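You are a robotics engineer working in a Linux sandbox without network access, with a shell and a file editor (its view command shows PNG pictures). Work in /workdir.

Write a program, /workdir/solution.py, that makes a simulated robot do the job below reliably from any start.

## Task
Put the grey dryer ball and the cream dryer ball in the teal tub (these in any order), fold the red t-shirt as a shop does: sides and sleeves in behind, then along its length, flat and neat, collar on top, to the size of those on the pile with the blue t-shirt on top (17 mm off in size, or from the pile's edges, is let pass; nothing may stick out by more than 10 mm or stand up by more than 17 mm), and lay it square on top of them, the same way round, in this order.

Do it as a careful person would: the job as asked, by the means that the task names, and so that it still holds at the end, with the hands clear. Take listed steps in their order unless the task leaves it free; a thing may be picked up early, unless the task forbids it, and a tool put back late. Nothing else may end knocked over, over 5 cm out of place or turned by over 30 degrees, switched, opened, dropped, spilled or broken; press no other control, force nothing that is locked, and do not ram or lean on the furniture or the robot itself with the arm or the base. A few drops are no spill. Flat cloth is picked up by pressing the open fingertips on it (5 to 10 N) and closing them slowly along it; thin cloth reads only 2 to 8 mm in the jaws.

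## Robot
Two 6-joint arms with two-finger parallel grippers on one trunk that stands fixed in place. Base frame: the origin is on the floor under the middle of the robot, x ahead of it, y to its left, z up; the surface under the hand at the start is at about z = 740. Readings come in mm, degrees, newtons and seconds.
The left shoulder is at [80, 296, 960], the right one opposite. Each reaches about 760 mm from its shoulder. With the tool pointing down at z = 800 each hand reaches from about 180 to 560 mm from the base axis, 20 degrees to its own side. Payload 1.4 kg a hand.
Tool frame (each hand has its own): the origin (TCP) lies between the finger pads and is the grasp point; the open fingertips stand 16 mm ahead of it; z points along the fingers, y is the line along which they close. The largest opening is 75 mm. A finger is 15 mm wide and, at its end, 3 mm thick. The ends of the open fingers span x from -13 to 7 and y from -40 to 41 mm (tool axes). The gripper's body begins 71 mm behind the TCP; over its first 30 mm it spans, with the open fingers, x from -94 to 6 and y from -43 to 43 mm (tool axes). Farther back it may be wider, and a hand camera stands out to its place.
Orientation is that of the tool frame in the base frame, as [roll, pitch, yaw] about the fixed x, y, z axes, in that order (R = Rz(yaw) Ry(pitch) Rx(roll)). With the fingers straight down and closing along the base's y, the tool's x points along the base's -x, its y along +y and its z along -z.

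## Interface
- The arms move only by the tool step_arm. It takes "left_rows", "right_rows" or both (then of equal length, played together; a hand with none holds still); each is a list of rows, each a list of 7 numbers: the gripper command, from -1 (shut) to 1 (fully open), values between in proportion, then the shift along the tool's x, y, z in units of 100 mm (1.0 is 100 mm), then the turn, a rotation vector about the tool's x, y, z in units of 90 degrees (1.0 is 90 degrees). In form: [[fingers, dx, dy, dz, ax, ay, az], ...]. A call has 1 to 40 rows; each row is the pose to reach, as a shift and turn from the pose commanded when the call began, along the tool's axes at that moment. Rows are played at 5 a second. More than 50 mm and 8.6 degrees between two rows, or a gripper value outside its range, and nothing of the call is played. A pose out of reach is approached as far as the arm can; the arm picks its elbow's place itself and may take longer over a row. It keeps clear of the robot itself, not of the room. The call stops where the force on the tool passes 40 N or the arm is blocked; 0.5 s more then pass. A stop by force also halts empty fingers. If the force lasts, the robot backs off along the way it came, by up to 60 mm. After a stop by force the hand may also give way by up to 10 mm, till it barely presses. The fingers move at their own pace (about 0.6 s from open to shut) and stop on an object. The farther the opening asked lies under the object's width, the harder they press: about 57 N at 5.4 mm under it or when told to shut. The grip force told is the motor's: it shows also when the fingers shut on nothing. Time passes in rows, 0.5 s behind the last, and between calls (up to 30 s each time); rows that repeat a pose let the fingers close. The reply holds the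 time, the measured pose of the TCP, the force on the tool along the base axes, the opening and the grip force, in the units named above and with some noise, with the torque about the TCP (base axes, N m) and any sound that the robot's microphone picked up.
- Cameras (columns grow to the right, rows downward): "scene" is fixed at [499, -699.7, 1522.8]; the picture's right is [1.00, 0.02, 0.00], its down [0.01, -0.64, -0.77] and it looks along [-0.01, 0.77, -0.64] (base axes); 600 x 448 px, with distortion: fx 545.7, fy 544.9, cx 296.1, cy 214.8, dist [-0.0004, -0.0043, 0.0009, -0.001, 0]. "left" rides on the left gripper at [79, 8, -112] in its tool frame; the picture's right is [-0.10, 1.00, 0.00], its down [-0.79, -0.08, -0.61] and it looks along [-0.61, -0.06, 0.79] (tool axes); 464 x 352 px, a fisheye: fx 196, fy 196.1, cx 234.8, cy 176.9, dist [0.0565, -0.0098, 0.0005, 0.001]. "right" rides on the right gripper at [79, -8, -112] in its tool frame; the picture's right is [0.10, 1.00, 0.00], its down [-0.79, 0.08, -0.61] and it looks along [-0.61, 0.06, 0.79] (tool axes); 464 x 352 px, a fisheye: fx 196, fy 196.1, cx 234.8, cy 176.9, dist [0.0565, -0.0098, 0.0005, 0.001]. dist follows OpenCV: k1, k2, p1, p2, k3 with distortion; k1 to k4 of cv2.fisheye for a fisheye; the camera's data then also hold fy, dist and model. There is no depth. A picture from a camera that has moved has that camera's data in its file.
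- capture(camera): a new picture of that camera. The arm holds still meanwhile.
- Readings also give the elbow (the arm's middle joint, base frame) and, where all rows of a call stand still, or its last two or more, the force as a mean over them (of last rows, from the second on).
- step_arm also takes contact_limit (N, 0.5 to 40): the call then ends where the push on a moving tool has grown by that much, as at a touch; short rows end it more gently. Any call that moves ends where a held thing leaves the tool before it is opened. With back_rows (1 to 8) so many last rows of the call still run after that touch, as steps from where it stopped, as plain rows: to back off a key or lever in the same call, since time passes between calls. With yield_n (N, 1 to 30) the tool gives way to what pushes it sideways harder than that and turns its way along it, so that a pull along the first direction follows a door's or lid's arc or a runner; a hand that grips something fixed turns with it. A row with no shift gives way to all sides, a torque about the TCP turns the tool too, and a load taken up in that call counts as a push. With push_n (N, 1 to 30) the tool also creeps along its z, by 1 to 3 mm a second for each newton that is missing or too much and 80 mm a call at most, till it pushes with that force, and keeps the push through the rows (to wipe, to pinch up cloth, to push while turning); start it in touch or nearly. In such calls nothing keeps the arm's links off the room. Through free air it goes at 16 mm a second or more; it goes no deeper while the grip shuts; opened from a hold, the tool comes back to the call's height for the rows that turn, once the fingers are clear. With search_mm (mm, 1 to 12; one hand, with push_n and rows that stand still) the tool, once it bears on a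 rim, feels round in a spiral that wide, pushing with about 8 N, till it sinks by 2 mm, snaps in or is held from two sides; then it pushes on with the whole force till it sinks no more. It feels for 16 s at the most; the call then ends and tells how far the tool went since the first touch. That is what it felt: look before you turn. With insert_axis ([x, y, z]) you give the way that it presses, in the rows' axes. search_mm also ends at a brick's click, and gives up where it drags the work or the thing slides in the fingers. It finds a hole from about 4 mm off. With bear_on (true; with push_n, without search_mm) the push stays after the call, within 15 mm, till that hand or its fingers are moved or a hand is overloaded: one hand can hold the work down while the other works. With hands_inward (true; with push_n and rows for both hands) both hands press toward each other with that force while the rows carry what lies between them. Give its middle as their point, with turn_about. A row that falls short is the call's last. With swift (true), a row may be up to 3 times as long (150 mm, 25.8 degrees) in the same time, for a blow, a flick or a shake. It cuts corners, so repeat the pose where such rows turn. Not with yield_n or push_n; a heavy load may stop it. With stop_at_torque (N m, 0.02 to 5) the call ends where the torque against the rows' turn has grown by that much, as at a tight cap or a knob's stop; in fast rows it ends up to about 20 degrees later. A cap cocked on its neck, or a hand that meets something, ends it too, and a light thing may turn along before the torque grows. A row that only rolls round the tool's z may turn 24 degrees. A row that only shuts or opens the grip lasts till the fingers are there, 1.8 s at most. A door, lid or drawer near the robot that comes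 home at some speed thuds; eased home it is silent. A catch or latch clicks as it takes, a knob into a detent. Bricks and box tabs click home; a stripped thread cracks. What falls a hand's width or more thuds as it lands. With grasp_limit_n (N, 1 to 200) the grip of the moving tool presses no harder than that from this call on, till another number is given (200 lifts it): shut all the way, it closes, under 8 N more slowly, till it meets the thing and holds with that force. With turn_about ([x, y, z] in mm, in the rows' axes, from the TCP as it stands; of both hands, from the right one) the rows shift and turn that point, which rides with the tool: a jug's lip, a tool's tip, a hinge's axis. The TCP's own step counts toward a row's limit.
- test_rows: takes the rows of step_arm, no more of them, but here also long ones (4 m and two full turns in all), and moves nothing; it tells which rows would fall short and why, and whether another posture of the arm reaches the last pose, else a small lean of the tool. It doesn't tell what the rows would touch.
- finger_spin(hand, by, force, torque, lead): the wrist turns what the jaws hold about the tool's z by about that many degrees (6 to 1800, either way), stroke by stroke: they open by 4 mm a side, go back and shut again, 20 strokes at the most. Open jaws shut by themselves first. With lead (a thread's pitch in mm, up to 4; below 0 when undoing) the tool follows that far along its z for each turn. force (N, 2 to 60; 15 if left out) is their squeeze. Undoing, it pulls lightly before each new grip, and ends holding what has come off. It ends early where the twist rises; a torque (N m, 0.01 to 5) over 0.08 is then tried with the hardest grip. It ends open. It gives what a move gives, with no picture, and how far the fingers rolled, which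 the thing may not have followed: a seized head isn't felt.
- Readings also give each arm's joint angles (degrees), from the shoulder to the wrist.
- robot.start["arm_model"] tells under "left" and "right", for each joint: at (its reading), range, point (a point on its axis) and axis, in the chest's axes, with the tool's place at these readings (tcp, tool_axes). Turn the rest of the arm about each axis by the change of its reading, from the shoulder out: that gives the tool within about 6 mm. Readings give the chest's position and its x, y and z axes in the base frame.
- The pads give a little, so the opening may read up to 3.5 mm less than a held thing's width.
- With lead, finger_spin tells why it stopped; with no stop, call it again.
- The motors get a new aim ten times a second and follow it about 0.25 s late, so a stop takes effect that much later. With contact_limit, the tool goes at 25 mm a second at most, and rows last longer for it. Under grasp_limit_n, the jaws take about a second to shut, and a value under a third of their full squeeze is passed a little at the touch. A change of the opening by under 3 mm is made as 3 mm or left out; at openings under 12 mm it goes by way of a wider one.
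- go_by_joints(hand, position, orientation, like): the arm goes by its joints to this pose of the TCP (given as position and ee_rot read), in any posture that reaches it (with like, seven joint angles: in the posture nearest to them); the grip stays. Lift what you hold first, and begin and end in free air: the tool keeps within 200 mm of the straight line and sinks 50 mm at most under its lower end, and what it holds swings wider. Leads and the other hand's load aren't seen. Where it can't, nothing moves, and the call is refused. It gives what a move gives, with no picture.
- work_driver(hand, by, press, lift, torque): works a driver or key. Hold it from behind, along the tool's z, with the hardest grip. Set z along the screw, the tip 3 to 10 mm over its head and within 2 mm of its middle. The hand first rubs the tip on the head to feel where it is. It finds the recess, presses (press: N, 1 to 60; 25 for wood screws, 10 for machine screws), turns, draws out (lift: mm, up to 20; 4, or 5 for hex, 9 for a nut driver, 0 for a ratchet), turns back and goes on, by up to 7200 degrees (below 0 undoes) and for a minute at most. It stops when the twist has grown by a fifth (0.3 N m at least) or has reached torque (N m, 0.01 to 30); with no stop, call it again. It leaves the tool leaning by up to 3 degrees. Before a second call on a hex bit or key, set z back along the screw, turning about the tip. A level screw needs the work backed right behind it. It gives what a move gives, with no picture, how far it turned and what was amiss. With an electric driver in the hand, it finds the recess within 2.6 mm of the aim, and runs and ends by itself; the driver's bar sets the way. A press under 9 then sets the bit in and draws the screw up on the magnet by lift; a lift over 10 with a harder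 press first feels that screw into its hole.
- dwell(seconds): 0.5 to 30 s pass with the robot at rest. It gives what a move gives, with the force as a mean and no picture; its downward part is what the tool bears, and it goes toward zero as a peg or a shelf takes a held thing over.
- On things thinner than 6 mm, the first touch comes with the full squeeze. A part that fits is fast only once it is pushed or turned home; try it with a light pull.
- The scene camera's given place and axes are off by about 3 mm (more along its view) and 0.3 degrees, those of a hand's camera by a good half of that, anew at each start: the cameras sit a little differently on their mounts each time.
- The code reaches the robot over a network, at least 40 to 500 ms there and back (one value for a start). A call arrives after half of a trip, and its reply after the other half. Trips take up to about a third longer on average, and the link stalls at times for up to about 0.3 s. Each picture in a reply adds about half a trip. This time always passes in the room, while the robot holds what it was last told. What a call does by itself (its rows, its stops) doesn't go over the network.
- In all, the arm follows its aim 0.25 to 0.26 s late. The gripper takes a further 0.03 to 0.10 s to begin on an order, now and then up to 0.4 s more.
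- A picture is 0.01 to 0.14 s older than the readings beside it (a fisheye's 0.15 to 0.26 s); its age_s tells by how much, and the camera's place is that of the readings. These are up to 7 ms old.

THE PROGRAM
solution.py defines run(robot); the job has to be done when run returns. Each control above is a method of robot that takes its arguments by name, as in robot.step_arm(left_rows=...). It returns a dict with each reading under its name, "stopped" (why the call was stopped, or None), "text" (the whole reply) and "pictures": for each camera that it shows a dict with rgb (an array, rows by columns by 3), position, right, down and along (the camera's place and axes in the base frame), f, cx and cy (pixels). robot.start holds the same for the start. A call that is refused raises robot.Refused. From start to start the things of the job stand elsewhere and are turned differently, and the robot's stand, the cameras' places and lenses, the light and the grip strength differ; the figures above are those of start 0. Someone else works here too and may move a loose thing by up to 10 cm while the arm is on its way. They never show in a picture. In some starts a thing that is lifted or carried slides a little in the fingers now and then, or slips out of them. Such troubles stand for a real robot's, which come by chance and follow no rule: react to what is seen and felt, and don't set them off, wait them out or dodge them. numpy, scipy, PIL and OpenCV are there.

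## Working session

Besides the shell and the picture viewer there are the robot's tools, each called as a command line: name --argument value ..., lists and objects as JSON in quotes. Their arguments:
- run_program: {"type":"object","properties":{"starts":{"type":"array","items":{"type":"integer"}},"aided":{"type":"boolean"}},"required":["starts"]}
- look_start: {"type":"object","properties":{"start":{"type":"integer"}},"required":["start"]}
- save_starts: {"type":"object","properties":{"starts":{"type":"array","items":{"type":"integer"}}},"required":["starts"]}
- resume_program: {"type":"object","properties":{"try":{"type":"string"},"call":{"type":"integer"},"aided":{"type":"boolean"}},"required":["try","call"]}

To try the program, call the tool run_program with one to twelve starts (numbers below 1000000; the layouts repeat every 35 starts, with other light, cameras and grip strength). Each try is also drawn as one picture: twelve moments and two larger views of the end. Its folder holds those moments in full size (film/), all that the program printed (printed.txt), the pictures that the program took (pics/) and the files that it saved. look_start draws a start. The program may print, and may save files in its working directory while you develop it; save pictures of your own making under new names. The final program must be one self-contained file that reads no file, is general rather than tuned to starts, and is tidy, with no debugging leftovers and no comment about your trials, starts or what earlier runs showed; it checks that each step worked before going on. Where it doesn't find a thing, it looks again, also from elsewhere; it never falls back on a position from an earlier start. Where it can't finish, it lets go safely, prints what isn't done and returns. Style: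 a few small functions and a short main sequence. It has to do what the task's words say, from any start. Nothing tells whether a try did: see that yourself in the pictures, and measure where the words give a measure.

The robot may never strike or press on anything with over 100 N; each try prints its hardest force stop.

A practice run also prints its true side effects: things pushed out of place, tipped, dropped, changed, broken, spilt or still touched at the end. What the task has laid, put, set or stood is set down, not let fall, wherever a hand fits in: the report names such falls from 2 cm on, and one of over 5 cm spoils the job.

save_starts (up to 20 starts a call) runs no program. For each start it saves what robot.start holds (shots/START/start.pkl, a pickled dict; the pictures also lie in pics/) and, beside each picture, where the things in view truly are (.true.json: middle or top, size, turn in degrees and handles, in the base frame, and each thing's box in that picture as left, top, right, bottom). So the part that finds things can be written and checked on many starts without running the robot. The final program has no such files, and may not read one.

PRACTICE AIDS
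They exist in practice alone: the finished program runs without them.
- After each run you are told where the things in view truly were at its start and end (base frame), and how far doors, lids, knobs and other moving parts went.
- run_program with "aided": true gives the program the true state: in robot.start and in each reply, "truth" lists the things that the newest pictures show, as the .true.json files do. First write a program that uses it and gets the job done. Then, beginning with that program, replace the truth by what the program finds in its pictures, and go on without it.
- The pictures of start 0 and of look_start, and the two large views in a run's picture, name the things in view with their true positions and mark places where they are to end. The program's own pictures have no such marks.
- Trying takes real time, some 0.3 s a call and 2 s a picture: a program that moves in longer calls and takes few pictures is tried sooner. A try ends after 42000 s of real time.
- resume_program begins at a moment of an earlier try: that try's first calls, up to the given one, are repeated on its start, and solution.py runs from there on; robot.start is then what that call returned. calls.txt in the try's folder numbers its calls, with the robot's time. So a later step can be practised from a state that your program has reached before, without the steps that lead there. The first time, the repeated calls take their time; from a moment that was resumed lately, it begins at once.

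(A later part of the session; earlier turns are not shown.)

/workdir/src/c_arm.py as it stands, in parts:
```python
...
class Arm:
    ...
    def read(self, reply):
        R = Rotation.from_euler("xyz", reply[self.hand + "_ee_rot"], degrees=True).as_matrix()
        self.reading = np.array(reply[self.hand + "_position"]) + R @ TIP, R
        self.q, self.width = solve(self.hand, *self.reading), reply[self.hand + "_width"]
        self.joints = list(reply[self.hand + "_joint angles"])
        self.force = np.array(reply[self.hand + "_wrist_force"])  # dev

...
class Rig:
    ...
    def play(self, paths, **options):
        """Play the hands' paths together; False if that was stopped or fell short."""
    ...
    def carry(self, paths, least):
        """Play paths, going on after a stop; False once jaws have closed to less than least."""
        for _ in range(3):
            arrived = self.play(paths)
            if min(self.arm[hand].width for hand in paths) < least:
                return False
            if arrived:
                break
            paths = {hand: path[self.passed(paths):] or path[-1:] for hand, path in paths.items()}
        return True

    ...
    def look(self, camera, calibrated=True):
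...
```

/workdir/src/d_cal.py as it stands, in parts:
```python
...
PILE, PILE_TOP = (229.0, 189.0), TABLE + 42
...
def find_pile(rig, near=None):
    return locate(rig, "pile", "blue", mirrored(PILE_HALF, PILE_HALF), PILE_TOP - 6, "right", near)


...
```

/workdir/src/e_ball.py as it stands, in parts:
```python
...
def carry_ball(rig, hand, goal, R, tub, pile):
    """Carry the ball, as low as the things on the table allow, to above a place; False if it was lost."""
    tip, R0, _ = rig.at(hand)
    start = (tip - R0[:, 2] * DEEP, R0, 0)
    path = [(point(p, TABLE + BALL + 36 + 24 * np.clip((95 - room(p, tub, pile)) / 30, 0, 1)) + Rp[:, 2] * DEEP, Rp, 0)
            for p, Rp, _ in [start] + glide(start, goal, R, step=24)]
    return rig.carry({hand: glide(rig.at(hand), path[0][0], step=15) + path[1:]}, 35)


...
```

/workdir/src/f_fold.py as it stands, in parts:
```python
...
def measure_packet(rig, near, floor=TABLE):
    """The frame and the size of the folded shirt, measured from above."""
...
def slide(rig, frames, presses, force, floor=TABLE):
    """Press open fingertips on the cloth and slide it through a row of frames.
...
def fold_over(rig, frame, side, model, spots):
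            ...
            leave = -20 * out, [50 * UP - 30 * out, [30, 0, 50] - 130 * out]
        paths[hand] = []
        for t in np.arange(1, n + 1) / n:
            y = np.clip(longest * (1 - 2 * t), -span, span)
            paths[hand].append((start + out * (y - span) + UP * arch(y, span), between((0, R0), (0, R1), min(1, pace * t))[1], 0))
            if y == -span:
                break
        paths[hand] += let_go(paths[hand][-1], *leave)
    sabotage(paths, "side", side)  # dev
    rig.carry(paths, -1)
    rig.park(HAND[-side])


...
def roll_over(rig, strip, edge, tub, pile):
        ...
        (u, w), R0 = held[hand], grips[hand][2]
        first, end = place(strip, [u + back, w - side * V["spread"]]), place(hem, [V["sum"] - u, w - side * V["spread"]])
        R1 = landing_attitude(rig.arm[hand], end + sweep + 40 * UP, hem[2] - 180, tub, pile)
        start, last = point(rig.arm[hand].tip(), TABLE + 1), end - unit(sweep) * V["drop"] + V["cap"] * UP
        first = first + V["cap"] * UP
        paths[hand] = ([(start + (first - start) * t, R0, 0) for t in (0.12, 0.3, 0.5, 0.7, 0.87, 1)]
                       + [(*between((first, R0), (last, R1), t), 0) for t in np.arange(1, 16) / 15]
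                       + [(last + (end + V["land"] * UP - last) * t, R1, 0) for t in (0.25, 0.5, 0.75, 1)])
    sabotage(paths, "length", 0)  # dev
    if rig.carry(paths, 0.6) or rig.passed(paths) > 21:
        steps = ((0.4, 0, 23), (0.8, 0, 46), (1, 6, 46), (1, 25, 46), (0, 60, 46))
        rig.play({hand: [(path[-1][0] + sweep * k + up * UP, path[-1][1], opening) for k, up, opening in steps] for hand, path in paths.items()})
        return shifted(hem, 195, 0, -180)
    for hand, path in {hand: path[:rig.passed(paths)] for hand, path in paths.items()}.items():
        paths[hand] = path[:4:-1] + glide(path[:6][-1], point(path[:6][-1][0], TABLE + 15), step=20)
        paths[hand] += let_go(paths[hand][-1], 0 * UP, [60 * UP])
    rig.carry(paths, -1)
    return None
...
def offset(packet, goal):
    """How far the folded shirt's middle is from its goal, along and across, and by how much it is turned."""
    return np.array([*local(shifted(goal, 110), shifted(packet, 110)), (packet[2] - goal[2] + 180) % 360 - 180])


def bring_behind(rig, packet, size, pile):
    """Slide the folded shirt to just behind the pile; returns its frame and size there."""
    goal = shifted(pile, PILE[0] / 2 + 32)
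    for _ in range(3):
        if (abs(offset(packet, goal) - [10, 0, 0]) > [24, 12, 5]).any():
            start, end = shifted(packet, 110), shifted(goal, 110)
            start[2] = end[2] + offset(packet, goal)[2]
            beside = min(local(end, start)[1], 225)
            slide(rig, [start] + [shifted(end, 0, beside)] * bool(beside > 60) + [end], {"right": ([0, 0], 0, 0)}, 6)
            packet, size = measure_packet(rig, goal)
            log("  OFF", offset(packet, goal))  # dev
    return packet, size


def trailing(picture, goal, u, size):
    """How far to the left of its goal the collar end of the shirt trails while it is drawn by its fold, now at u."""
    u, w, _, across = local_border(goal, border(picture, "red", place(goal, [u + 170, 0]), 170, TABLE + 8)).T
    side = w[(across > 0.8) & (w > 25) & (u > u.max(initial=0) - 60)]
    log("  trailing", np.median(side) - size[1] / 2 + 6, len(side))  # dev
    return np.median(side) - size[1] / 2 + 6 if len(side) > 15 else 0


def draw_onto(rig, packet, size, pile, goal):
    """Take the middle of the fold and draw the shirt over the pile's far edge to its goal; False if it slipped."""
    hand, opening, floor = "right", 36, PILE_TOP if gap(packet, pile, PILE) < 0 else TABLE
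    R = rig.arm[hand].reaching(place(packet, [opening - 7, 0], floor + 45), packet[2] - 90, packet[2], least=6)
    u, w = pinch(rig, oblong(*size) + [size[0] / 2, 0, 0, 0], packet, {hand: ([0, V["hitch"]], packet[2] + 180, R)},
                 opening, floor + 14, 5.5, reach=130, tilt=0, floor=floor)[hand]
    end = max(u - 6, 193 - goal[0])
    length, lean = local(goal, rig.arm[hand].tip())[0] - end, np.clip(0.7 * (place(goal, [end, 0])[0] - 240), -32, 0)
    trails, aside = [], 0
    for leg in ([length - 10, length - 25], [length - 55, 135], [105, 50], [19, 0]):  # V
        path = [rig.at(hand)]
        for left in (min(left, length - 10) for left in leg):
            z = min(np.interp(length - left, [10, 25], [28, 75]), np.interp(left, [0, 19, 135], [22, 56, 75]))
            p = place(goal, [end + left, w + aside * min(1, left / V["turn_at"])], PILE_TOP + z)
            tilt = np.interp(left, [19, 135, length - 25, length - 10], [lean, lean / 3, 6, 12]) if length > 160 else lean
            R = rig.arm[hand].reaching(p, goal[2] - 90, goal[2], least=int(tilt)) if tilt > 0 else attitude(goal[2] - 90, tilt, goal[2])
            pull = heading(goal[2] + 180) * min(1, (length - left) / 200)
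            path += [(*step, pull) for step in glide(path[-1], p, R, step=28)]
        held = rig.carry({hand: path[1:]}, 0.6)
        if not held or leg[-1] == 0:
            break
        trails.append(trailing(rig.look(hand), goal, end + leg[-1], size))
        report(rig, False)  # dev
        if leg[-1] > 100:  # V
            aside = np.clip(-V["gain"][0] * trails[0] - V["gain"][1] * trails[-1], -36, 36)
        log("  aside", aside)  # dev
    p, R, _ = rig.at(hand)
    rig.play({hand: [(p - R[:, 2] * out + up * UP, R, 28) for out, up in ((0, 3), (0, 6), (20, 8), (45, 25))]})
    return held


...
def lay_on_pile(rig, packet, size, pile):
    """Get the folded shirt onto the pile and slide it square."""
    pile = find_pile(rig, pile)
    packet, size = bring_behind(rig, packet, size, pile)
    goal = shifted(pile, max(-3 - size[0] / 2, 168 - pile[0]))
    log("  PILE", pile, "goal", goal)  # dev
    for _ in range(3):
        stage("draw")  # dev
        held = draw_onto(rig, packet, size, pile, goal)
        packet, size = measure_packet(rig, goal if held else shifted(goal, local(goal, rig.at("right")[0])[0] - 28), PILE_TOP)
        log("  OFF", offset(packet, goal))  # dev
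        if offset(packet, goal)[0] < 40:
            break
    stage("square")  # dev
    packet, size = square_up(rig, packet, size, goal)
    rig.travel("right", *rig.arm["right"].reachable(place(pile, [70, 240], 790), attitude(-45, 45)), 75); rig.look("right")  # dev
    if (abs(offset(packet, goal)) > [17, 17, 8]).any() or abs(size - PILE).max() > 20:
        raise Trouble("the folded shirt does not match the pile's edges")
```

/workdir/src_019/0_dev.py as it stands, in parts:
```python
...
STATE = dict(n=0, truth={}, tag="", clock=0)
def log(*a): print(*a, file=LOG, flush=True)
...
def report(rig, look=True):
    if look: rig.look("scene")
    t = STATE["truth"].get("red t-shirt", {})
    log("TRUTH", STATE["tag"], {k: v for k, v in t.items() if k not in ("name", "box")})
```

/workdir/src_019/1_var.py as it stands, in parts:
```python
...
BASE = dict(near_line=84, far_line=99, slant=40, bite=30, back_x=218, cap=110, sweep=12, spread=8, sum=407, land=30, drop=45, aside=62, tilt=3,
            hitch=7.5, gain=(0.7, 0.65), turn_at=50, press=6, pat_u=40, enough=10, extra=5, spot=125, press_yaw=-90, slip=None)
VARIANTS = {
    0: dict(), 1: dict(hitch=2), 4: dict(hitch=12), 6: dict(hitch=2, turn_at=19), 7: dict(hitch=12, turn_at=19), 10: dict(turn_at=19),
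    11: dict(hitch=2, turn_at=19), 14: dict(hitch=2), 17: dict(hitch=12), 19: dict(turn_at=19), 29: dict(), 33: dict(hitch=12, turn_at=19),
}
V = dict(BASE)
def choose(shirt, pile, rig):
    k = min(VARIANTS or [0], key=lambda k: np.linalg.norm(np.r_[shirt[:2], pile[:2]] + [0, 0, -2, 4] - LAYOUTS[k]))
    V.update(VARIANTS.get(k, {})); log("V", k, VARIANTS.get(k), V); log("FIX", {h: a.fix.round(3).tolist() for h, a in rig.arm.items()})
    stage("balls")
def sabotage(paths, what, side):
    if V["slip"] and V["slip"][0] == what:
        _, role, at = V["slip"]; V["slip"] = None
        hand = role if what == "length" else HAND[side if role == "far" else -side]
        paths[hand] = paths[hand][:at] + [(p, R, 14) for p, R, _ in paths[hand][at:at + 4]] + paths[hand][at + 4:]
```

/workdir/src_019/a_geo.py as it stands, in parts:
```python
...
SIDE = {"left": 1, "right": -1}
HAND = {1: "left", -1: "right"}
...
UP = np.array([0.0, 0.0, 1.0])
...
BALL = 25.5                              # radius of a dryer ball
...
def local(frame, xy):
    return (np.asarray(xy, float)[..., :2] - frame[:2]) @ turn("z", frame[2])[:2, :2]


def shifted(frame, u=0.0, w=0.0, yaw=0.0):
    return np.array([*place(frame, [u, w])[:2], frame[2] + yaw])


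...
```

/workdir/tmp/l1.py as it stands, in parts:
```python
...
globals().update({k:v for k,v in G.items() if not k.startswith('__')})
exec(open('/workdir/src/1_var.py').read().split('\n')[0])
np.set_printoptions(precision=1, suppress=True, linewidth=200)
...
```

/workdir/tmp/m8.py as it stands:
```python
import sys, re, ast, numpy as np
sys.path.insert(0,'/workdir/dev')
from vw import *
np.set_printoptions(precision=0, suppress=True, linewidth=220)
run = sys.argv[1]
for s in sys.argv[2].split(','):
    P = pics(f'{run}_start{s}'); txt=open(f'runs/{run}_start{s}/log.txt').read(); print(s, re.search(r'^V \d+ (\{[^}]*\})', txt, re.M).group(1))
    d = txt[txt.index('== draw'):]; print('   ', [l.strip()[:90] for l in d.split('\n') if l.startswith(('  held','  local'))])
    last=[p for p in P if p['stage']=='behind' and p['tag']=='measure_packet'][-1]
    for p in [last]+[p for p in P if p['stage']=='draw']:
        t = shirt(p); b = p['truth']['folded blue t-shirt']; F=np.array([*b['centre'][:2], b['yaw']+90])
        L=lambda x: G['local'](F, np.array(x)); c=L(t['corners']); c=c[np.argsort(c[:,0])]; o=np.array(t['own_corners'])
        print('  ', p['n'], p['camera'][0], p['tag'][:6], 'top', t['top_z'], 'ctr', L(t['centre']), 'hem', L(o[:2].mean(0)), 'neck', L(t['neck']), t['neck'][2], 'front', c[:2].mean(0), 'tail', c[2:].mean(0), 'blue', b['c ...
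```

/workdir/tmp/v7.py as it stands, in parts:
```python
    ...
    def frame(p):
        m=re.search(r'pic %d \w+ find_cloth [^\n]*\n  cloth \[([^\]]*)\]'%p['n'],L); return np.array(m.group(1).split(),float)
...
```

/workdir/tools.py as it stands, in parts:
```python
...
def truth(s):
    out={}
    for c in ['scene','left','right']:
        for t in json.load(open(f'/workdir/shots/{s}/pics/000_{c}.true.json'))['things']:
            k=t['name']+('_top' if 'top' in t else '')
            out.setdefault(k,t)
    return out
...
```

```bash
cd /workdir && grep -H "left the tool" runs/*/log.txt | cut -c1-120; grep -H TEXT runs/01[6-9]*/log.txt | cut -c1-260; for s in 017_start249 017_start257 019_start287 019_start309 016_start220 016_start228 014_start140 014_start157 014_start160 014_start167; do echo == $s; sed -n '/== balls/,/== flat/p' runs/$s/log.txt | grep "  ball\|take_ball/play" | cut -c1-60 | tr '\n' ';' | sed 's/  */ /g'; echo; done
```

```text
runs/007_start21/log.txt:  TEXT fold ['stopped in row 3 (right hand): the held thing left the tool; the commanded pose i
runs/010_start0/log.txt:  TEXT take_ball/play ['stopped in row 1 (right hand): the held thing left the tool; the command
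runs/014_start154/log.txt:  TEXT fold_side/play ['stopped in row 9 (left hand): the held thing left the tool; the comman
runs/015_start179/log.txt:  TEXT carry/play ['stopped in row 4 (right hand): the held thing left the tool; the commanded
runs/016_start211/log.txt:  TEXT travel/play ["right hand out of reach, approached as far as the arm can: row 5 (row 5: the arm would meet the robot's body; short by 17.0 mm and 0.0 degrees)"]
runs/016_start211/log.txt:  TEXT travel/play ["right hand out of reach, approached as far as the arm can: row 1 (row 1: the arm would meet the robot's body; short by 18.0 mm and 0.0 degrees)"]
runs/016_start211/log.txt:  TEXT travel/play ["right hand out of reach, approached as far as the arm can: row 1 (row 1: the arm would meet the robot's body; short by 17.0 mm and 0.0 degrees)"]
runs/016_start211/log.txt:  TEXT pat/play ["right hand out of reach, approached as far as the arm can: row 1 (row 1: the arm would meet the robot's body; short by 33.0 mm and 0.0 degrees)"]
runs/017_start249/log.txt:  TEXT travel/play ["left hand out of reach, approached as far as the arm can: row 10 (row 10: the arm would meet the robot's body; short by 7.0 mm and 0.0 degrees)"]
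runs/017_start249/log.txt:  TEXT travel/play ["left hand out of reach, approached as far as the arm can: row 1 (row 1: the arm would meet the robot's body; short by 7.0 mm and 0.0 degrees)"]
runs/017_start249/log.txt:  TEXT travel/play ["left hand out of reach, approached as far as the arm can: row 1 (row 1: the arm would meet the robot's body; short by 7.0 mm and 0.0 degrees)"]
runs/017_start249/log.txt:  TEXT travel/play ["left hand out of reach, approached as far as the arm can: row 10 (row 10: the arm would meet the robot's body; short by 4.0 mm and 0.0 degrees)"]
runs/017_start249/log.txt:  TEXT travel/play ["left hand out of reach, approached as far as the arm can: row 1 (row 1: the arm would meet the robot's body; short by 10.0 mm and 1.0 degrees)"]
runs/017_start249/log.txt:  TEXT travel/play ["left hand out of reach, approached as far as the arm can: row 1 (row 1: the arm would meet the robot's body; short by 9.0 mm and 1.0 degrees)"]
runs/017_start249/log.txt:  TEXT take_ball/play ["left hand out of reach, approached as far as the arm can: row 1 (row 1: the arm would meet the robot's body; short by 33.0 mm and 1.0 degrees)"]
runs/018_start249/log.txt:  TEXT run/play ["left hand out of reach, approached as far as the arm can: row 7 (row 7: the arm would meet the robot's body; short by 12.0 mm and 2.0 degrees)"]
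runs/018_start39/log.txt:  TEXT run/play ["left hand out of reach, approached as far as the arm can: row 7 (row 7: the arm would meet the robot's body; short by 17.0 mm and 2.0 degrees)"]
runs/019_start280/log.txt:  TEXT go/play ["stopped in row 3 (left hand): the force on the tool changed by as much as was asked; the commanded pose now lies on the row's line, as far along as the tool got"]
== 017_start249
 ball None 0.58; ball None 0.58; ball [226. 254. 765.5] 0.87; ball None 0.58; ball [ 465.5 -362. 765.5] 0.9; ball [ 464. -362. 765.5] 0.93;[103.2|278] take_ball/play r at [ 464. -363.5 759.1] err [;[106.8|290] take_ball/play r at [ 462.7 -362.6 756.9] err [; ball [424.5 17. 765.5] 0.99;[125.2|466] take_ball/play l at [426.5 18.3 768.1] err [3.2;[128.6|505] take_ball/play l at [424.2 20.4 763.6] err [0.9; ball [469.4 379.1 765.5] 0.98; ball None 0.58; ball [226. 254. 765.5] 0.88; ball [223.5 248.5 765.5] 0.66; TEXT take_ball/play ["left hand out of reach, approached a;[153.7|626] take_ball/play l at [234.2 254. 822.7] err [10.; ball [224.5 250. 765.5] 0.62; ball [223. 248.5 765.5] 0.63;[171.8|671] take_ball/play l at [231.9 247.3 758.2] err [ 8.;[175.1|682] take_ball/play l at [230.8 247.7 757.9] err [ 7.; ball [469.6 379.5 765.5] 0.99; ball [373.1 379. 765.5] 0.98;
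== 017_start257
 ball None 0.58; ball None 0.58; ball [476. 270. 765.5] 0.84; ball [478.5 269. 765.5] 0.95;[86.3|236] take_ball/play l at [478.1 269.3 758.3] err [-0.4;[89.6|246] take_ball/play l at [477.6 269.5 756.1] err [-0.9; ball [568.5 379.9 765.5] 0.98; ball None 0.58; ball [ 674.5 -264. 765.5] 0.63; ball [ 681.5 -265.5 765.5] 0.87;[111.6|317] take_ball/play r at [ 687.6 -262.7 763.6] err [;[114.8|328] take_ball/play r at [ 683.7 -263.1 754.7] err [; ball [434.5 31.3 765.5] 1.0; ball [434.5 31.3 765.5] 1.0;[133.4|516] take_ball/play l at [432.8 32.8 765.6] err [-0.;[136.6|585] take_ball/play l at [431.8 34. 762.4] err [-1.; ball [472.6 378.5 765.5] 0.99; ball [568.6 379. 765.5] 0.98;
== 019_start287
 ball None 0.58; ball None 0.58; ball [401.5 314.5 765.5] 0.91; ball [382. 306. 765.5] 0.92; ball [382.5 306. 765.5] 0.94;[94.9|295] take_ball/play l at [381.4 307. 758.6] err [-1.1;[98.5|305] take_ball/play l at [379.8 306.3 755. ] err [-2.7; ball [497.6 430.3 765.5] 0.98; ball None 0.58; ball [ 599. -265.5 765.5] 0.81; ball [ 586.5 -289.5 765.5] 0.92; ball [ 587. -289. 765.5] 0.92;[123.8|386] take_ball/play r at [ 589.1 -289.3 759.5] err [;[127.2|398] take_ball/play r at [ 592.1 -289.2 757.8] err [; ball [417. 39.3 765.5] 0.99;[145.5|496] take_ball/play l at [416.7 41.2 765.5] err [0.9;[148.9|519] take_ball/play l at [414.9 40.9 761.9] err [-0.; ball [423.9 432.9 765.5] 0.99; ball [497.9 429.4 765.5] 0.98;
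== 019_start309
 ball None 0.58; ball None 0.58; ball [383. 111.5 765.5] 0.88; ball [381. 117.5 765.5] 0.93;[87.2|275] take_ball/play l at [381. 117.8 757.8] err [-0. ;[90.5|287] take_ball/play l at [379.5 119.5 755.7] err [-1.5; ball [472. 227.8 765.5] 0.98; ball None 0.58; ball [ 549. -443.5 765.5] 0.71; ball [ 548. -426. 765.5] 0.94; ball [ 550.5 -427. 765.5] 0.94;[114.9|360] take_ball/play r at [ 550.9 -427.3 758.7] err [;[118.1|374] take_ball/play r at [ 549.8 -426.4 753.5] err [; ball [400.5 -80.5 765.5] 1.0; ball [400.5 -81. 765.5] 1.0;[137.7|506] take_ball/play l at [398.5 -79.8 762.6] err [-1.;[141.2|519] take_ball/play l at [399.5 -80.4 759.8] err [-0.; ball [373.6 221.2 765.5] 0.99; ball [471.6 228.7 765.5] 0.98;
== 016_start220
 ball None 0.58; ball None 0.58; ball [293.5 187.5 765.5] 0.9; ball [289. 189. 765.5] 0.96;[80.1|243] take_ball/play l at [287.3 187.4 757.4] err [-1.7;[83.0|254] take_ball/play l at [286.1 188. 755.3] err [-2.9; ball [518.8 330.8 765.5] 0.97; ball None 0.58; ball [ 653. -352. 765.5] 0.7; ball [ 651.5 -346. 765.5] 0.93;[104.0|322] take_ball/play r at [ 654.4 -348.3 759.6] err [;[107.0|332] take_ball/play r at [ 656.6 -347.5 758.2] err [; ball [437. -12.8 765.5] 0.99; ball [441. -12.8 765.5] 0.99;[125.0|400] take_ball/play l at [438.4 -11.5 763.3] err [-1.;[128.0|407] take_ball/play l at [439.7 -12.3 761.4] err [-0.; ball [417.2 326.1 765.5] 0.99; ball [517.2 331.1 765.5] 0.97;
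== 016_start228
 ball None 0.58; ball None 0.58; ball [448.5 233.5 765.5] 0.87; ball [444.5 240. 765.5] 0.94;[87.7|257] take_ball/play l at [444.4 239.6 758.7] err [-0.1;[91.0|268] take_ball/play l at [441.9 240.2 756.3] err [-2.6; ball [572.7 377.8 765.5] 0.97; ball None 0.58; ball [ 620.5 -425.5 765.5] 0.79; ball [ 615. -410.5 765.5] 0.93; ball [ 615. -409. 765.5] 0.94;[116.0|348] take_ball/play r at [ 617.6 -410. 759.8] err [;[119.5|359] take_ball/play r at [ 620. -410.5 759.2] err [; ball [421.5 11.3 765.5] 0.99;[138.4|421] take_ball/play l at [420.3 12.9 765.1] err [-0.;[142.0|433] take_ball/play l at [419.6 13. 763.2] err [-0.; ball [469.5 367.6 765.5] 0.99; ball [572. 376.1 765.5] 0.97;
== 014_start140
 ball None 0.58; ball None 0.58; ball [ 705.5 -202.5 765.5] 0.84; ball [ 709.5 -202. 765.5] 0.78;[89.2|234] take_ball/play r at [ 713.9 -198.1 758.8] err [-;[92.5|246] take_ball/play r at [ 711.8 -199. 752.6] err [-; ball [439.5 64.6 765.5] 0.93; ball [440.5 62.1 765.5] 0.99;[112.0|449] take_ball/play l at [440.1 63.5 764.6] err [0.9;[115.4|490] take_ball/play l at [438.4 64.8 759.9] err [-0.; ball [558.9 435.5 765.5] 0.97; ball None 0.58; ball [390. 312. 765.5] 0.75; ball [389. 316.5 765.5] 0.82;[139.0|564] take_ball/play l at [389.4 316.3 757.2] err [ 0.;[142.3|573] take_ball/play l at [387.9 317. 756.2] err [-1.; ball [558.3 435.5 765.5] 0.97; ball [473.8 432.5 765.5] 0.96;
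== 014_start157
 ball None 0.58; ball None 0.58; ball [294. 144.5 765.5] 0.81; ball [294.5 146. 765.5] 0.97;[94.8|243] take_ball/play l at [293.8 145. 758.9] err [-0.7;[98.2|255] take_ball/play l at [293.6 146.1 758.5] err [-0.9; ball [516.9 276.2 765.5] 0.94; ball None 0.58; ball None 0.62; ball [ 628.5 -364. 765.5] 0.69; ball [ 620. -364. 765.5] 0.91;[128.2|359] take_ball/play r at [ 625. -365.1 760.1] err [;[131.8|372] take_ball/play r at [ 626.4 -365. 761.3] err [; ball [439.5 -46.3 765.5] 0.99; ball [441. -46.8 765.5] 0.99;[151.5|463] take_ball/play l at [438.9 -47.4 764.1] err [-1.;[154.9|501] take_ball/play l at [442.1 -48.8 763.7] err [ 1.; ball [416.2 272.5 765.5] 0.98; ball [515.7 275.5 765.5] 0.95;
== 014_start160
 ball None 0.58; ball None 0.58; ball [ 487. -394.5 765.5] 0.85; ball [ 476.5 -409.5 765.5] 0.93; ball [ 479.5 -412. 765.5] 0.92;[77.8|215] take_ball/play r at [ 480.9 -412.3 759.7] err [ ;[81.1|224] take_ball/play r at [ 479.7 -412.8 756.9] err [ ; ball [420. -14.3 765.5] 1.0;[98.5|365] take_ball/play l at [418.9 -14.9 766.1] err [-0.2;[101.7|376] take_ball/play l at [416.8 -13.1 760. ] err [-2.; ball [462.6 330.6 765.5] 0.99; ball None 0.58; ball [289.5 202. 765.5] 0.79; ball [280. 194.5 765.5] 0.94;[123.0|467] take_ball/play l at [278.8 194.2 758.1] err [-1.;[126.2|477] take_ball/play l at [277.5 195.4 756.1] err [-2.; ball [462.7 330.9 765.5] 0.99; ball [372.2 329.9 765.5] 0.98;
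== 014_start167
 ball None 0.58; ball None 0.58; ball [ 617. -520.5 765.5] 0.93; ball [ 624. -524. 765.5] 0.91;[90.1|237] take_ball/play r at [ 629.4 -524.9 762. ] err [1;[93.5|248] take_ball/play r at [ 628.3 -525.2 760.7] err [0; ball [437.5 -44.9 765.5] 1.0; ball [439. -43.9 765.5] 0.99;[115.2|416] take_ball/play l at [437. -43.6 763. ] err [-1.;[118.5|423] take_ball/play l at [439.2 -45.4 762.6] err [ 0.; ball [507.2 271.7 765.5] 0.99; ball None 0.58; ball [361.5 167. 765.5] 0.93; ball [372. 171. 765.5] 0.95;[145.2|511] take_ball/play l at [371.4 170.9 757.5] err [-0.;[148.8|521] take_ball/play l at [371.5 171.2 757.3] err [-0.; ball [507. 272. 765.5] 0.99; ball [420. 279. 765.5] 0.94;
```

```bash
cd /workdir && for d in runs/019*; do echo "$(basename $d) $(grep '^V ' $d/log.txt | sed 's/} {.*/}/') | $(sed -n '/== draw/,$p' $d/log.txt | grep 'trailing\|OFF\|aside' | sed 's/\(\.[0-9]\)[0-9]*/\1/g' | awk '!s[$0]++' | tr '\n' ' ' | sed 's/  */ /g')"; done; python tmp/m8.py 019 281,284,286,287,290,291,297,299,309,313 | grep -v "local\|pinch"
```

```text
019_start280 V 0 {} | 
019_start281 V 1 {'hitch': 2} |  trailing -1.0 47 aside 1.4 trailing -3.0 43 aside 2.7 trailing 12.9 47 OFF [-5.3 1.3 -1.7] OFF [-5.8 2.1 -1.8] 
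019_start284 V 4 {'hitch': 12} |  trailing -7.3 45 aside 9.8 trailing 6.8 44 aside 0.6 trailing 15.0 52 OFF [ 6.1 8. -3.3] OFF [ 3.6 8.6 -2.5] OFF [ 3.8 3.3 -1.7] 
019_start286 V 6 {'hitch': 2, 'turn_at': 19} |  trailing -9.0 44 aside 12.2 trailing 1.8 42 aside 5.1 trailing 5.7 52 OFF [ 0.2 0.7 -1.6] OFF [-3.8 0. -2. ] 
019_start287 V 7 {'hitch': 12, 'turn_at': 19} |  trailing 10.0 44 aside -13.6 trailing -0.1 43 aside -6.9 trailing 7.7 55 OFF [-2.3 0.2 -0.1] OFF [-5.3 -0.5 0.4] 
019_start290 V 10 {'turn_at': 19} |  trailing -8.6 52 aside 11.6 trailing -1.0 50 aside 6.7 trailing -3.6 48 OFF [-1.7 -3.7 -2.6] OFF [-5.5 -4.6 -2.8] OFF [-2. -1.2 -1.6] 
019_start291 V 11 {'hitch': 2, 'turn_at': 19} |  trailing -9.6 45 aside 13.0 trailing -1.6 48 aside 7.8 trailing 14.2 55 OFF [3.8 1.5 0.1] OFF [2.1 2.6 0.2] 
019_start294 V 14 {'hitch': 2} |  trailing -15.7 58 aside 21.3 trailing 1.9 56 aside 9.7 trailing 1.5 47 OFF [ 2.6 -15.9 -6.9] OFF [ -0.6 -15.4 -8.1] OFF [ 1.5 -5.5 -4.2] OFF [ 1.5 -4.5 -2.2] 
019_start297 V 17 {'hitch': 12} |  trailing -12.9 48 aside 17.4 trailing 5.6 48 aside 5.3 trailing 6.0 57 OFF [-1.5 1.6 -1.4] OFF [-5.6 1.2 -1.9] 
019_start299 V 19 {'turn_at': 19} |  trailing 0.9 52 aside -1.2 trailing -0.5 48 aside -0.3 trailing 13.0 51 OFF [-0.4 1. -2.1] OFF [-1.9 1.5 -2.2] 
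019_start309 V 29 {} |  trailing 10.5 46 aside -14.2 trailing 0.3 38 aside -7.5 trailing 10.0 35 OFF [3.1 6. 0.9] OFF [0.9 5.8 1.4] 
019_start313 V 33 {'hitch': 12, 'turn_at': 19} |  trailing 1.5 48 aside -2.0 trailing 2.5 49 aside -2.7 trailing 13.8 49 OFF [5.9 6.4 1.4] OFF [3. 4.7 1.2] 
281 {'hitch': 2}
   51 r measur top 779.0 ctr [256.  13.] hem [321.  15.] neck [380.  17.] 742.0 front [153.   8.] tail [371.  16.] blue 288.0
   53 r draw_o top 883.0 ctr [198.   7.] hem [238.   3.] neck [307.  -0.] 742.0 front [129.  12.] tail [297.  -2.] blue 288.0
   54 r draw_o top 883.0 ctr [106.   3.] hem [148.   1.] neck [215.  -8.] 742.0 front [27. 10.] tail [205.  -8.] blue 288.0
   55 r draw_o top 868.0 ctr [30.  4.] hem [89.  7.] neck [127.   1.] 749.0 front [-56.   7.] tail [135.   2.] blue 288.0
   56 r measur top 820.0 ctr [-13.   3.] hem [51.  7.] neck [115.   1.] 783.0 front [-115.    2.] tail [103.   0.] blue 288.0
284 {'hitch': 12}
   50 r measur top 777.0 ctr [267.  11.] hem [329.  19.] neck [389.  16.] 742.0 front [165.  10.] tail [380.  14.] blue 279.0
   52 r draw_o top 878.0 ctr [213.   4.] hem [257.   3.] neck [321. -13.] 742.0 front [141.  14.] tail [308. -13.] blue 279.0
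   53 r draw_o top 877.0 ctr [109.  13.] hem [153.  17.] neck [216.   0.] 742.0 front [31. 21.] tail [205.   1.] blue 279.0
   54 r draw_o top 863.0 ctr [33. 10.] hem [96. 20.] neck [126.   4.] 751.0 front [-49.  11.] tail [135.   4.] blue 279.0
   55 r measur top 817.0 ctr [-4.  9.] hem [63. 19.] neck [119.   5.] 780.0 front [-108.   13.] tail [109.   4.] blue 278.0
286 {'hitch': 2, 'turn_at': 19}
   50 r measur top 774.0 ctr [261.  13.] hem [326.  23.] neck [381.  14.] 742.0 front [159.  10.] tail [370.  15.] blue 336.0
   52 r draw_o top 872.0 ctr [206.   3.] hem [255.   5.] neck [314. -11.] 742.0 front [130.  10.] tail [300.  -9.] blue 336.0
   53 r draw_o top 875.0 ctr [110.  11.] hem [157.  14.] neck [216.  -6.] 742.0 front [26. 19.] tail [206.  -2.] blue 336.0
   54 r draw_o top 861.0 ctr [36.  5.] hem [103.  12.] neck [124.  -8.] 753.0 front [-56.  11.] tail [137.  -4.] blue 335.0
   55 r measur top 816.0 ctr [-2.  2.] hem [67. 11.] neck [118.  -7.] 781.0 front [-106.    5.] tail [107.  -4.] blue 335.0
287 {'hitch': 12, 'turn_at': 19}
   52 r measur top 775.0 ctr [264.   9.] hem [327.  10.] neck [386.  15.] 742.0 front [161.   4.] tail [375.  11.] blue 334.0
   54 r draw_o top 882.0 ctr [212.  10.] hem [251.  10.] neck [321.  15.] 742.0 front [135.   8.] tail [312.   8.] blue 334.0
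   55 r draw_o top 881.0 ctr [106.  -3.] hem [147.  -1.] neck [215.   5.] 742.0 front [21. -7.] tail [209.  -1.] blue 334.0
   56 r draw_o top 868.0 ctr [32. -0.] hem [90.  2.] neck [128.   7.] 748.0 front [-60.  -4.] tail [139.   2.] blue 334.0
   57 r measur top 819.0 ctr [-9.  2.] hem [53.  2.] neck [115.   7.] 783.0 front [-112.    1.] tail [107.   0.] blue 334.0
290 {'turn_at': 19}
   51 r measur top 775.0 ctr [253.  11.] hem [321.  12.] neck [374.  14.] 742.0 front [155.   8.] tail [370.  13.] blue 335.0
   53 r draw_o top 883.0 ctr [199.   1.] hem [245.  -6.] neck [305. -12.] 742.0 front [124.   1.] tail [298. -13.] blue 335.0
   54 r draw_o top 886.0 ctr [107.   9.] hem [154.   0.] neck [210. -11.] 742.0 front [24. 11.] tail [205. -10.] blue 335.0
   55 r draw_o top 873.0 ctr [32.  4.] hem [98. -2.] neck [126. -12.] 754.0 front [-58.   6.] tail [138. -14.] blue 335.0
   56 r measur top 817.0 ctr [-8. -0.] hem [62. -1.] neck [115. -10.] 783.0 front [-108.   -3.] tail [105. -11.] blue 335.0
291 {'hitch': 2, 'turn_at': 19}
   50 r measur top 775.0 ctr [259.  11.] hem [316.  21.] neck [382.   4.] 742.0 front [160.   9.] tail [376.  15.] blue 280.0
   52 r draw_o top 881.0 ctr [201.  -0.] hem [239.   5.] neck [310. -18.] 742.0 front [124.   6.] tail [303.  -7.] blue 280.0
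   53 r draw_o top 884.0 ctr [112.  10.] hem [150.  14.] neck [221. -13.] 742.0 front [32. 15.] tail [216.  -1.] blue 280.0
   54 r draw_o top 870.0 ctr [39.  9.] hem [95. 18.] neck [122.  -8.] 743.0 front [-45.   9.] tail [141.   4.] blue 278.0
   55 r measur top 816.0 ctr [2. 5.] hem [61. 17.] neck [121.  -7.] 770.0 front [-99.  -0.] tail [119.   4.] blue 278.0
297 {'hitch': 12}
   53 r measur top 780.0 ctr [260.  10.] hem [323.  18.] neck [381.   3.] 742.0 front [163.  10.] tail [373.  15.] blue 336.0
   55 r draw_o top 884.0 ctr [202.   1.] hem [244.  -0.] neck [303. -26.] 742.0 front [137.  10.] tail [298. -14.] blue 336.0
   56 r draw_o top 885.0 ctr [106.  16.] hem [150.  17.] neck [209. -10.] 742.0 front [26. 26.] tail [202.   2.] blue 336.0
   57 r draw_o top 874.0 ctr [32.  9.] hem [94. 13.] neck [125. -13.] 752.0 front [-54.  17.] tail [136.  -2.] blue 335.0
   58 r measur top 821.0 ctr [-6.  5.] hem [61. 11.] neck [117. -12.] 782.0 front [-101.    4.] tail [107.  -2.] blue 335.0
299 {'turn_at': 19}
   50 r measur top 778.0 ctr [261.   7.] hem [321.   8.] neck [380.  17.] 742.0 front [155.   2.] tail [374.  13.] blue 288.0
   52 r draw_o top 882.0 ctr [204.   2.] hem [244.  -3.] neck [314.  -1.] 742.0 front [128.   4.] tail [304.  -5.] blue 288.0
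   53 r draw_o top 882.0 ctr [108.   1.] hem [149.  -2.] neck [217.  -4.] 742.0 front [28.  4.] tail [210. -11.] blue 288.0
   54 r draw_o top 866.0 ctr [33.  2.] hem [92.  1.] neck [120.  -0.] 750.0 front [-54.   3.] tail [138.  -5.] blue 287.0
   55 r measur top 820.0 ctr [-7.  1.] hem [57.  2.] neck [117.   1.] 782.0 front [-114.   -2.] tail [111.  -4.] blue 287.0
309 {}
   53 r measur top 773.0 ctr [250.  10.] hem [319.   2.] neck [369.  17.] 742.0 front [148.   8.] tail [360.  18.] blue 287.0
   55 r draw_o top 871.0 ctr [192.   7.] hem [244.  -2.] neck [297.  11.] 742.0 front [120.   4.] tail [286.  13.] blue 287.0
   56 r draw_o top 871.0 ctr [110.  -7.] hem [162. -14.] neck [216.   0.] 742.0 front [ 31. -10.] tail [207.   5.] blue 287.0
   57 r draw_o top 858.0 ctr [38.  0.] hem [107.  -4.] neck [131.  10.] 756.0 front [-48.  -5.] tail [146.   6.] blue 287.0
   58 r measur top 816.0 ctr [-3.  5.] hem [68. -0.] neck [116.  15.] 782.0 front [-108.    0.] tail [109.   6.] blue 287.0
313 {'hitch': 12, 'turn_at': 19}
   50 r measur top 784.0 ctr [265.   9.] hem [328.  18.] neck [383.   7.] 742.0 front [165.   8.] tail [374.  13.] blue 384.0
   52 r draw_o top 868.0 ctr [211.   9.] hem [260.  15.] neck [317.  -6.] 742.0 front [138.   8.] tail [320.  17.] blue 384.0
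   53 r draw_o top 867.0 ctr [117.   7.] hem [167.  14.] neck [227.  -5.] 742.0 front [34.  2.] tail [217.   3.] blue 384.0
   54 r draw_o top 855.0 ctr [45.  8.] hem [112.  17.] neck [133.   2.] 751.0 front [-46.  -1.] tail [147.  10.] blue 384.0
   55 r measur top 821.0 ctr [5. 8.] hem [73. 18.] neck [120.   3.] 772.0 front [-94.   4.] tail [113.  11.] blue 384.0
```

```bash
cd /workdir && python - <<'E'
def sub(f,a,b,n=1):
    s=open(f).read(); assert s.count(a)>=1,(f,a); open(f,'w').write(s.replace(a,b) if n==0 else s.replace(a,b,n))
f='src/f_fold.py'
sub(f,'''    sabotage(paths, "side", side)  # dev
''','''    STATE["side"] = side  # dev
''')
sub(f,'''    sabotage(paths, "length", 0)  # dev
''','')
s=open(f).read()
a=s.index('def bring_behind'); b=s.index('def trailing')
s=s[:a]+'''def bring_behind(rig, packet, size, pile):
    """Slide the folded shirt to just behind the pile; returns its frame and size there, and the pile's frame."""
    for attempt in range(4):
        pile = find_pile(rig, pile)
        goal = shifted(pile, PILE[0] / 2 + 32)
        if attempt == 3 or (abs(offset(packet, goal) - [10, 0, 0]) < [24, 12, 5]).all():
            return packet, size, pile
        start, end = shifted(packet, 110), shifted(goal, 110)
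        start[2] = end[2] + offset(packet, goal)[2]
        beside = min(local(end, start)[1], 225)
        slide(rig, [start] + [shifted(end, 0, beside)] * bool(beside > 60) + [end], {"right": ([0, 0], 0, 0)}, 6)
        packet, size = measure_packet(rig, goal)
        log("  OFF", offset(packet, goal))  # dev


'''+s[b:]
open(f,'w').write(s)
sub(f,'''    pile = find_pile(rig, pile)
    packet, size = bring_behind(rig, packet, size, pile)
    goal = shifted(pile, max(-3 - size[0] / 2, 168 - pile[0]))''','''    packet, size, pile = bring_behind(rig, packet, size, pile)
    goal = shifted(pile, max(-2 - size[0] / 2, 168 - pile[0]))''')
sub(f,'[105, 50], [19, 0]):  # V','[105, 50, 19, 0]):')
sub(f,'''        if leg[-1] > 100:  # V
            aside = np.clip(-V["gain"][0] * trails[0] - V["gain"][1] * trails[-1], -36, 36)''','''        aside = np.clip(-0.7 * trails[0] - 0.65 * trails[-1], -36, 36)''')
sub('src/e_ball.py','TABLE + BALL + 36 + 24 * np.clip','TABLE + BALL + 42 + 18 * np.clip')
f='src/1_var.py'
s=open(f).read()
a=s.index('VARIANTS = {'); b=s.index('V = dict(BASE)')
s=s[:a]+'''VARIANTS = {
    0: dict(), 14: dict(), 15: dict(slip=[("carry_ball", "right", 9, 0)]),
    2: dict(slip=[("fold_over", "far", 5, 0)]), 3: dict(slip=[("fold_over", "far", 14, 1), ("carry_ball", "left", 6, 0)]), 6: dict(slip=[("fold_over", "near", 6, 0)]),
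    10: dict(slip=[("roll_over", "left", 4, 0)]), 17: dict(slip=[("roll_over", "right", 12, 0)]), 23: dict(slip=[("roll_over", "left", 18, 0)]),
    5: dict(slip=[("draw_onto", "right", 3, 0)]), 12: dict(slip=[("draw_onto", "right", 3, 1)]), 22: dict(slip=[("draw_onto", "right", 2, 2)]),
}
'''+s[b:s.index('def sabotage')]+'''def sabotage(rig, paths):
    """Stand in for a slip: play part of the way, let one hand lose its load, and report a stop."""
    who = sys._getframe(2).f_code.co_name
    for k, (what, role, at, skip) in enumerate(V["slip"] or []):
        hand = role if role in SIDE else HAND[STATE.get("side", 1) * (1 if role == "far" else -1)]
        if what != who or hand not in paths: continue
        if skip:
            V["slip"][k] = (what, role, at, skip - 1); continue
        V["slip"].pop(k); log("  SLIP", what, hand, at, "of", len(paths[hand]))
        rig.play({h: path[:at] for h, path in paths.items()})
        p, R, _ = rig.at(hand); wide = 62 if what == "carry_ball" else 22
        rig.play({hand: [(p, R, wide)] * 3 + [(p - R[:, 2] * 15 + 12 * UP, R, wide)] * 2 + [(p - R[:, 2] * 15 + 12 * UP, R, 0)] * 5})
        rig.look("scene"); report(rig, False)
        return True
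    return False
'''
open(f,'w').write(s)
sub('src/c_arm.py','''            arrived = self.play(paths)
''','''            arrived = self.play(paths) if not sabotage(self, paths) else False  # V
''')
E
./build.sh; cat dev/fake_patch.py 2>/dev/null; SOFT=1 SEED=3 python dev/fake2.py 0 14 15 12 27 4 2>&1 | cut -c1-400
```

```text
numpy/_core/fromnumeric.py:3860: RuntimeWarning: Mean of empty slice.
  return _methods._mean(a, axis=axis, dtype=dtype,
numpy/_core/_methods.py:144: RuntimeWarning: invalid value encountered in scalar divide
  ret = ret.dtype.type(ret / rcount)
0 time 387
    {('balls', 'l', 'tip teal'): -27, ('side 2', 'fore', 'fore'): 132, ('side 2', 'cam', 'hand'): 131, ('side 2', 'cam', 'finger'): 131, ('turn', 'r', 'camfloor'): -7, ('draw', 'r', 'tip fold'): 19, ('square', 'r', 'tip fold'): 0}
    length  slant left 40 38.0
    length  slant right 40 36.0
14 time 393
    {('balls', 'l', 'tip teal'): -24, ('side 1', 'fore', 'fore'): 118, ('side 2', 'fore', 'fore'): 121, ('turn', 'l', 'camfloor'): -46, ('length', 'bodies'): 58, ('behind', 'r', 'camfloor'): -21, ('draw', 'r', 'tip fold'): -77, ('square', 'r', 'tip fold'): -9}
    length  slant left 40 42.0
    length  slant right 40 36.0
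15 time 398
    {('balls', 'l', 'tip teal'): -33, ('turn', 'l', 'camfloor'): -13, ('draw', 'r', 'tip fold'): -62, ('square', 'r', 'tip fold'): -3}
    length  slant left 40 36.0
    length  slant right 40 36.0
12 time 392
    {('balls', 'l', 'tip teal'): -24, ('side 1', 'hand', 'cam'): 134, ('turn', 'r', 'camfloor'): -3, ('length', 'r', 'camfloor'): -1, ('draw', 'r', 'tip fold'): -68, ('square', 'r', 'tip fold'): -8}
    length  slant left 40 38.0
    length  slant right 40 36.0
27 time 401
    {('balls', 'l', 'tip teal'): -23, ('side 1', 'fore', 'fore'): 130, ('side 1', 'cam', 'hand'): 121, ('side 2', 'fore', 'fore'): 133, ('side 2', 'hand', 'cam'): 131, ('length', 'bodies'): 55, ('draw', 'r', 'tip fold'): -66, ('square', 'r', 'tip fold'): -8}
    length  slant left 40 36.0
    length  slant right 40 36.0
4 time 397
    {('balls', 'l', 'tip teal'): -20, ('side 1', 'fore', 'fore'): 125, ('side 1', 'hand', 'cam'): 119, ('side 1', 'finger', 'cam'): 129, ('side 2', 'fore', 'fore'): 127, ('length', 'bodies'): 48, ('draw', 'r', 'tip fold'): 23, ('square', 'r', 'tip fold'): -2}
    length  slant left 40 38.0
    length  slant right 40 36.0
```

```bash
cd /workdir && sed -i 's/log("  trailing", np.median(side) - size\[1\] \/ 2 + 6, len(side))/log("  trailing", np.median(side) - size[1] \/ 2 + 6 if len(side) else None, len(side))/' src/f_fold.py && ./build.sh && WHERE=turn SEED=3 python dev/fake2.py 14 15 31 33 2>&1 | cut -c1-400; WHERE=behind SEED=3 python dev/fake2.py 14 2>&1 | cut -c1-400; python -c "
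import tools; T=tools.truth(14); print(T['teal tub'], T['folded blue t-shirt'])"; sed -n '/== turn/,/== length/p' runs/019_start294/log.txt | cut -c1-170
```

```text
14 time 393
    {('balls', 'l', 'tip teal'): -24, ('side 1', 'fore', 'fore'): 118, ('side 2', 'fore', 'fore'): 121, ('turn', 'l', 'camfloor'): -15, ('length', 'bodies'): 58, ('behind', 'r', 'camfloor'): -2, ('draw', 'r', 'tip fold'): 17, ('square', 'r', 'tip fold'): 2}
       ('turn', 'l', 'camfloor') -15 (299.9, {'left': [620.0, -91.0, 732.0], 'right': [365.0, -15.0, 730.0]})
    length  slant left 40 42.0
    length  slant right 40 36.0
15 time 398
    {('balls', 'l', 'tip teal'): -33, ('draw', 'r', 'tip fold'): 21, ('square', 'r', 'tip fold'): 7}
    length  slant left 40 36.0
    length  slant right 40 36.0
31 time 394
    {('balls', 'l', 'tip teal'): -26, ('side 1', 'cam', 'hand'): 126, ('side 2', 'fore', 'fore'): 134, ('side 2', 'hand', 'cam'): 126, ('length', 'bodies'): 59, ('draw', 'r', 'tip fold'): 21, ('square', 'r', 'tip fold'): 7}
    length  slant left 40 36.0
    length  slant right 40 36.0
33 time 414
    {('balls', 'l', 'tip teal'): -21, ('square', 'r', 'tip fold'): 12}
    length  slant left 40 36.0
    length  slant right 40 36.0
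14 time 393
    {('balls', 'l', 'tip teal'): -24, ('side 1', 'fore', 'fore'): 118, ('side 2', 'fore', 'fore'): 121, ('turn', 'l', 'camfloor'): -15, ('length', 'bodies'): 58, ('behind', 'r', 'camfloor'): -2, ('draw', 'r', 'tip fold'): 17, ('square', 'r', 'tip fold'): 2}
       ('behind', 'r', 'camfloor') -2 (350.2, {'left': [269.0, 443.0, 965.0], 'right': [647.0, -457.0, 727.0]})
    length  slant left 40 42.0
    length  slant right 40 36.0
{'name': 'teal tub', 'centre': [520.0, 230.0, 762.0], 'size': [100.0, 160.0, 45.0], 'yaw': -90.0, 'tilt': 0, 'foot_top_z': [740.0, 785.0], 'box': [172, 316, 278, 398]} {'name': 'folded blue t-shirt', 'centre': [391.0, -489.0, 771.0], 'size': [189.0, 229.0, 21.0], 'yaw': -83.0, 'tilt': 0, 'foot_top_z': [761.0, 782.0], 'box': [206, 124, 287, 161]}
== turn [287.0|1893]
[290.0|1901] travel/play r at [ 579.9 -108.   816.3] err [-0.8  0.   1.3] rot [-0.1 -0.1 -0.1] F [-0.6  0.3  0. ] w 75.0
[293.8|1911] travel/play l at [315.5  17.1 815.4] err [-0.   0.9  0.4] rot [ 0.2 -0.   0.3] F [-1.   1.9  2.2] w 74.5
[299.9|2134] slide/play r at [ 494.2 -198.5  814.7] err [ 0.1  0.3 -0.3] rot [-0.1  0.1  0. ] F [-1.9 -1.7 -1.7] w 75.0
[299.9|2134] slide/play l at [418.1  61.  814.9] err [-1.1 -0.3 -0.1] rot [-0.2  0.5  0.1] F [ 3.2 -2.4 -2.6] w 74.5
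[303.0|2142] travel/play r at [ 269.  -450.   960.9] err [-1.   0.   0.9] rot [-0.1 -0.   0.2] F [ 1.9 -0.3  0.3] w 75.0
[308.8|2156] travel/play l at [420.6  59.7 818.5] err [ 1.4 -1.6  3.5] rot [-0.7 -0.4  0. ] F [0.2 0.5 2.4] w 74.5
[312.9|2168] travel/play r at [ 495.8 -199.2  817.8] err [ 1.7 -0.5  2.8] rot [-0.3 -0.4 -0.2] F [0.2 0.1 2.5] w 75.0
[318.9|2366] slide/play l at [570.8  60.4 816.3] err [0.6 0.4 1.3] rot [ 0.5 -0.1  0.2] F [ 7.8 -3.8  0.9] w 74.5
[318.9|2366] slide/play r at [ 375.9 -163.7  816.2] err [ 1.4 -1.2  1.2] rot [-0.4 -0.4 -0.2] F [ 0.4 -0.9 -1.3] w 75.0
[322.4|2374] travel/play r at [ 268.5 -450.8  959.4] err [-1.5 -0.8 -0.6] rot [-0.   0.3 -0. ] F [-0.4  1.  -1.7] w 75.0
[325.5|2382] travel/play l at [567.8  61.  808.6] err [-2.4  1.  -6.4] rot [-0.1  0.5  0. ] F [ 4.5 -2.8  1.6] w 74.5
[333.2|2401] travel/play r at [ 376.4 -163.7  816.1] err [ 1.8 -1.1  1.1] rot [-0.2 -0.1  0.1] F [-1.7 -0.8  0.7] w 75.0
[339.6|2626] slide/play l at [610.7 -19.7 816.1] err [ 2.1 -0.1  1.1] rot [ 0.1 -0.4  0.2] F [ 4.  -1.4 -0.1] w 74.5
[339.6|2626] slide/play r at [354.  -60.7 814.7] err [ 1.9 -0.7 -0.3] rot [-0.2 -0.3 -0.3] F [ 3.7  3.9 -2.8] w 75.0
[343.4|2637] travel/play r at [ 268.8 -449.5  959.9] err [-1.2  0.5 -0.1] rot [ 0.2 -0.  -0.2] F [-3.4  2.  -3. ] w 75.0
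[346.5|2646] travel/play l at [398.5   6.8 926.1] err [-0.9 -0.  -2.6] rot [0.  0.6 0. ] F [ 2.3 -1.8 -0.9] w 74.5
  pic 45 left find_shirt turn
  cloth [705.4 -59.8 178.2] 984
TRUTH turn {'centre': [468.0, -46.0, 746.0], 'corners': [[693.0, -135.0, 744.0], [692.0, 31.0, 742.0], [287.0, 52.0, 749.0], [272.0, -125.0, 747.0]], 'top_z': 763.0, 'own
== length [346.5|2648]
```

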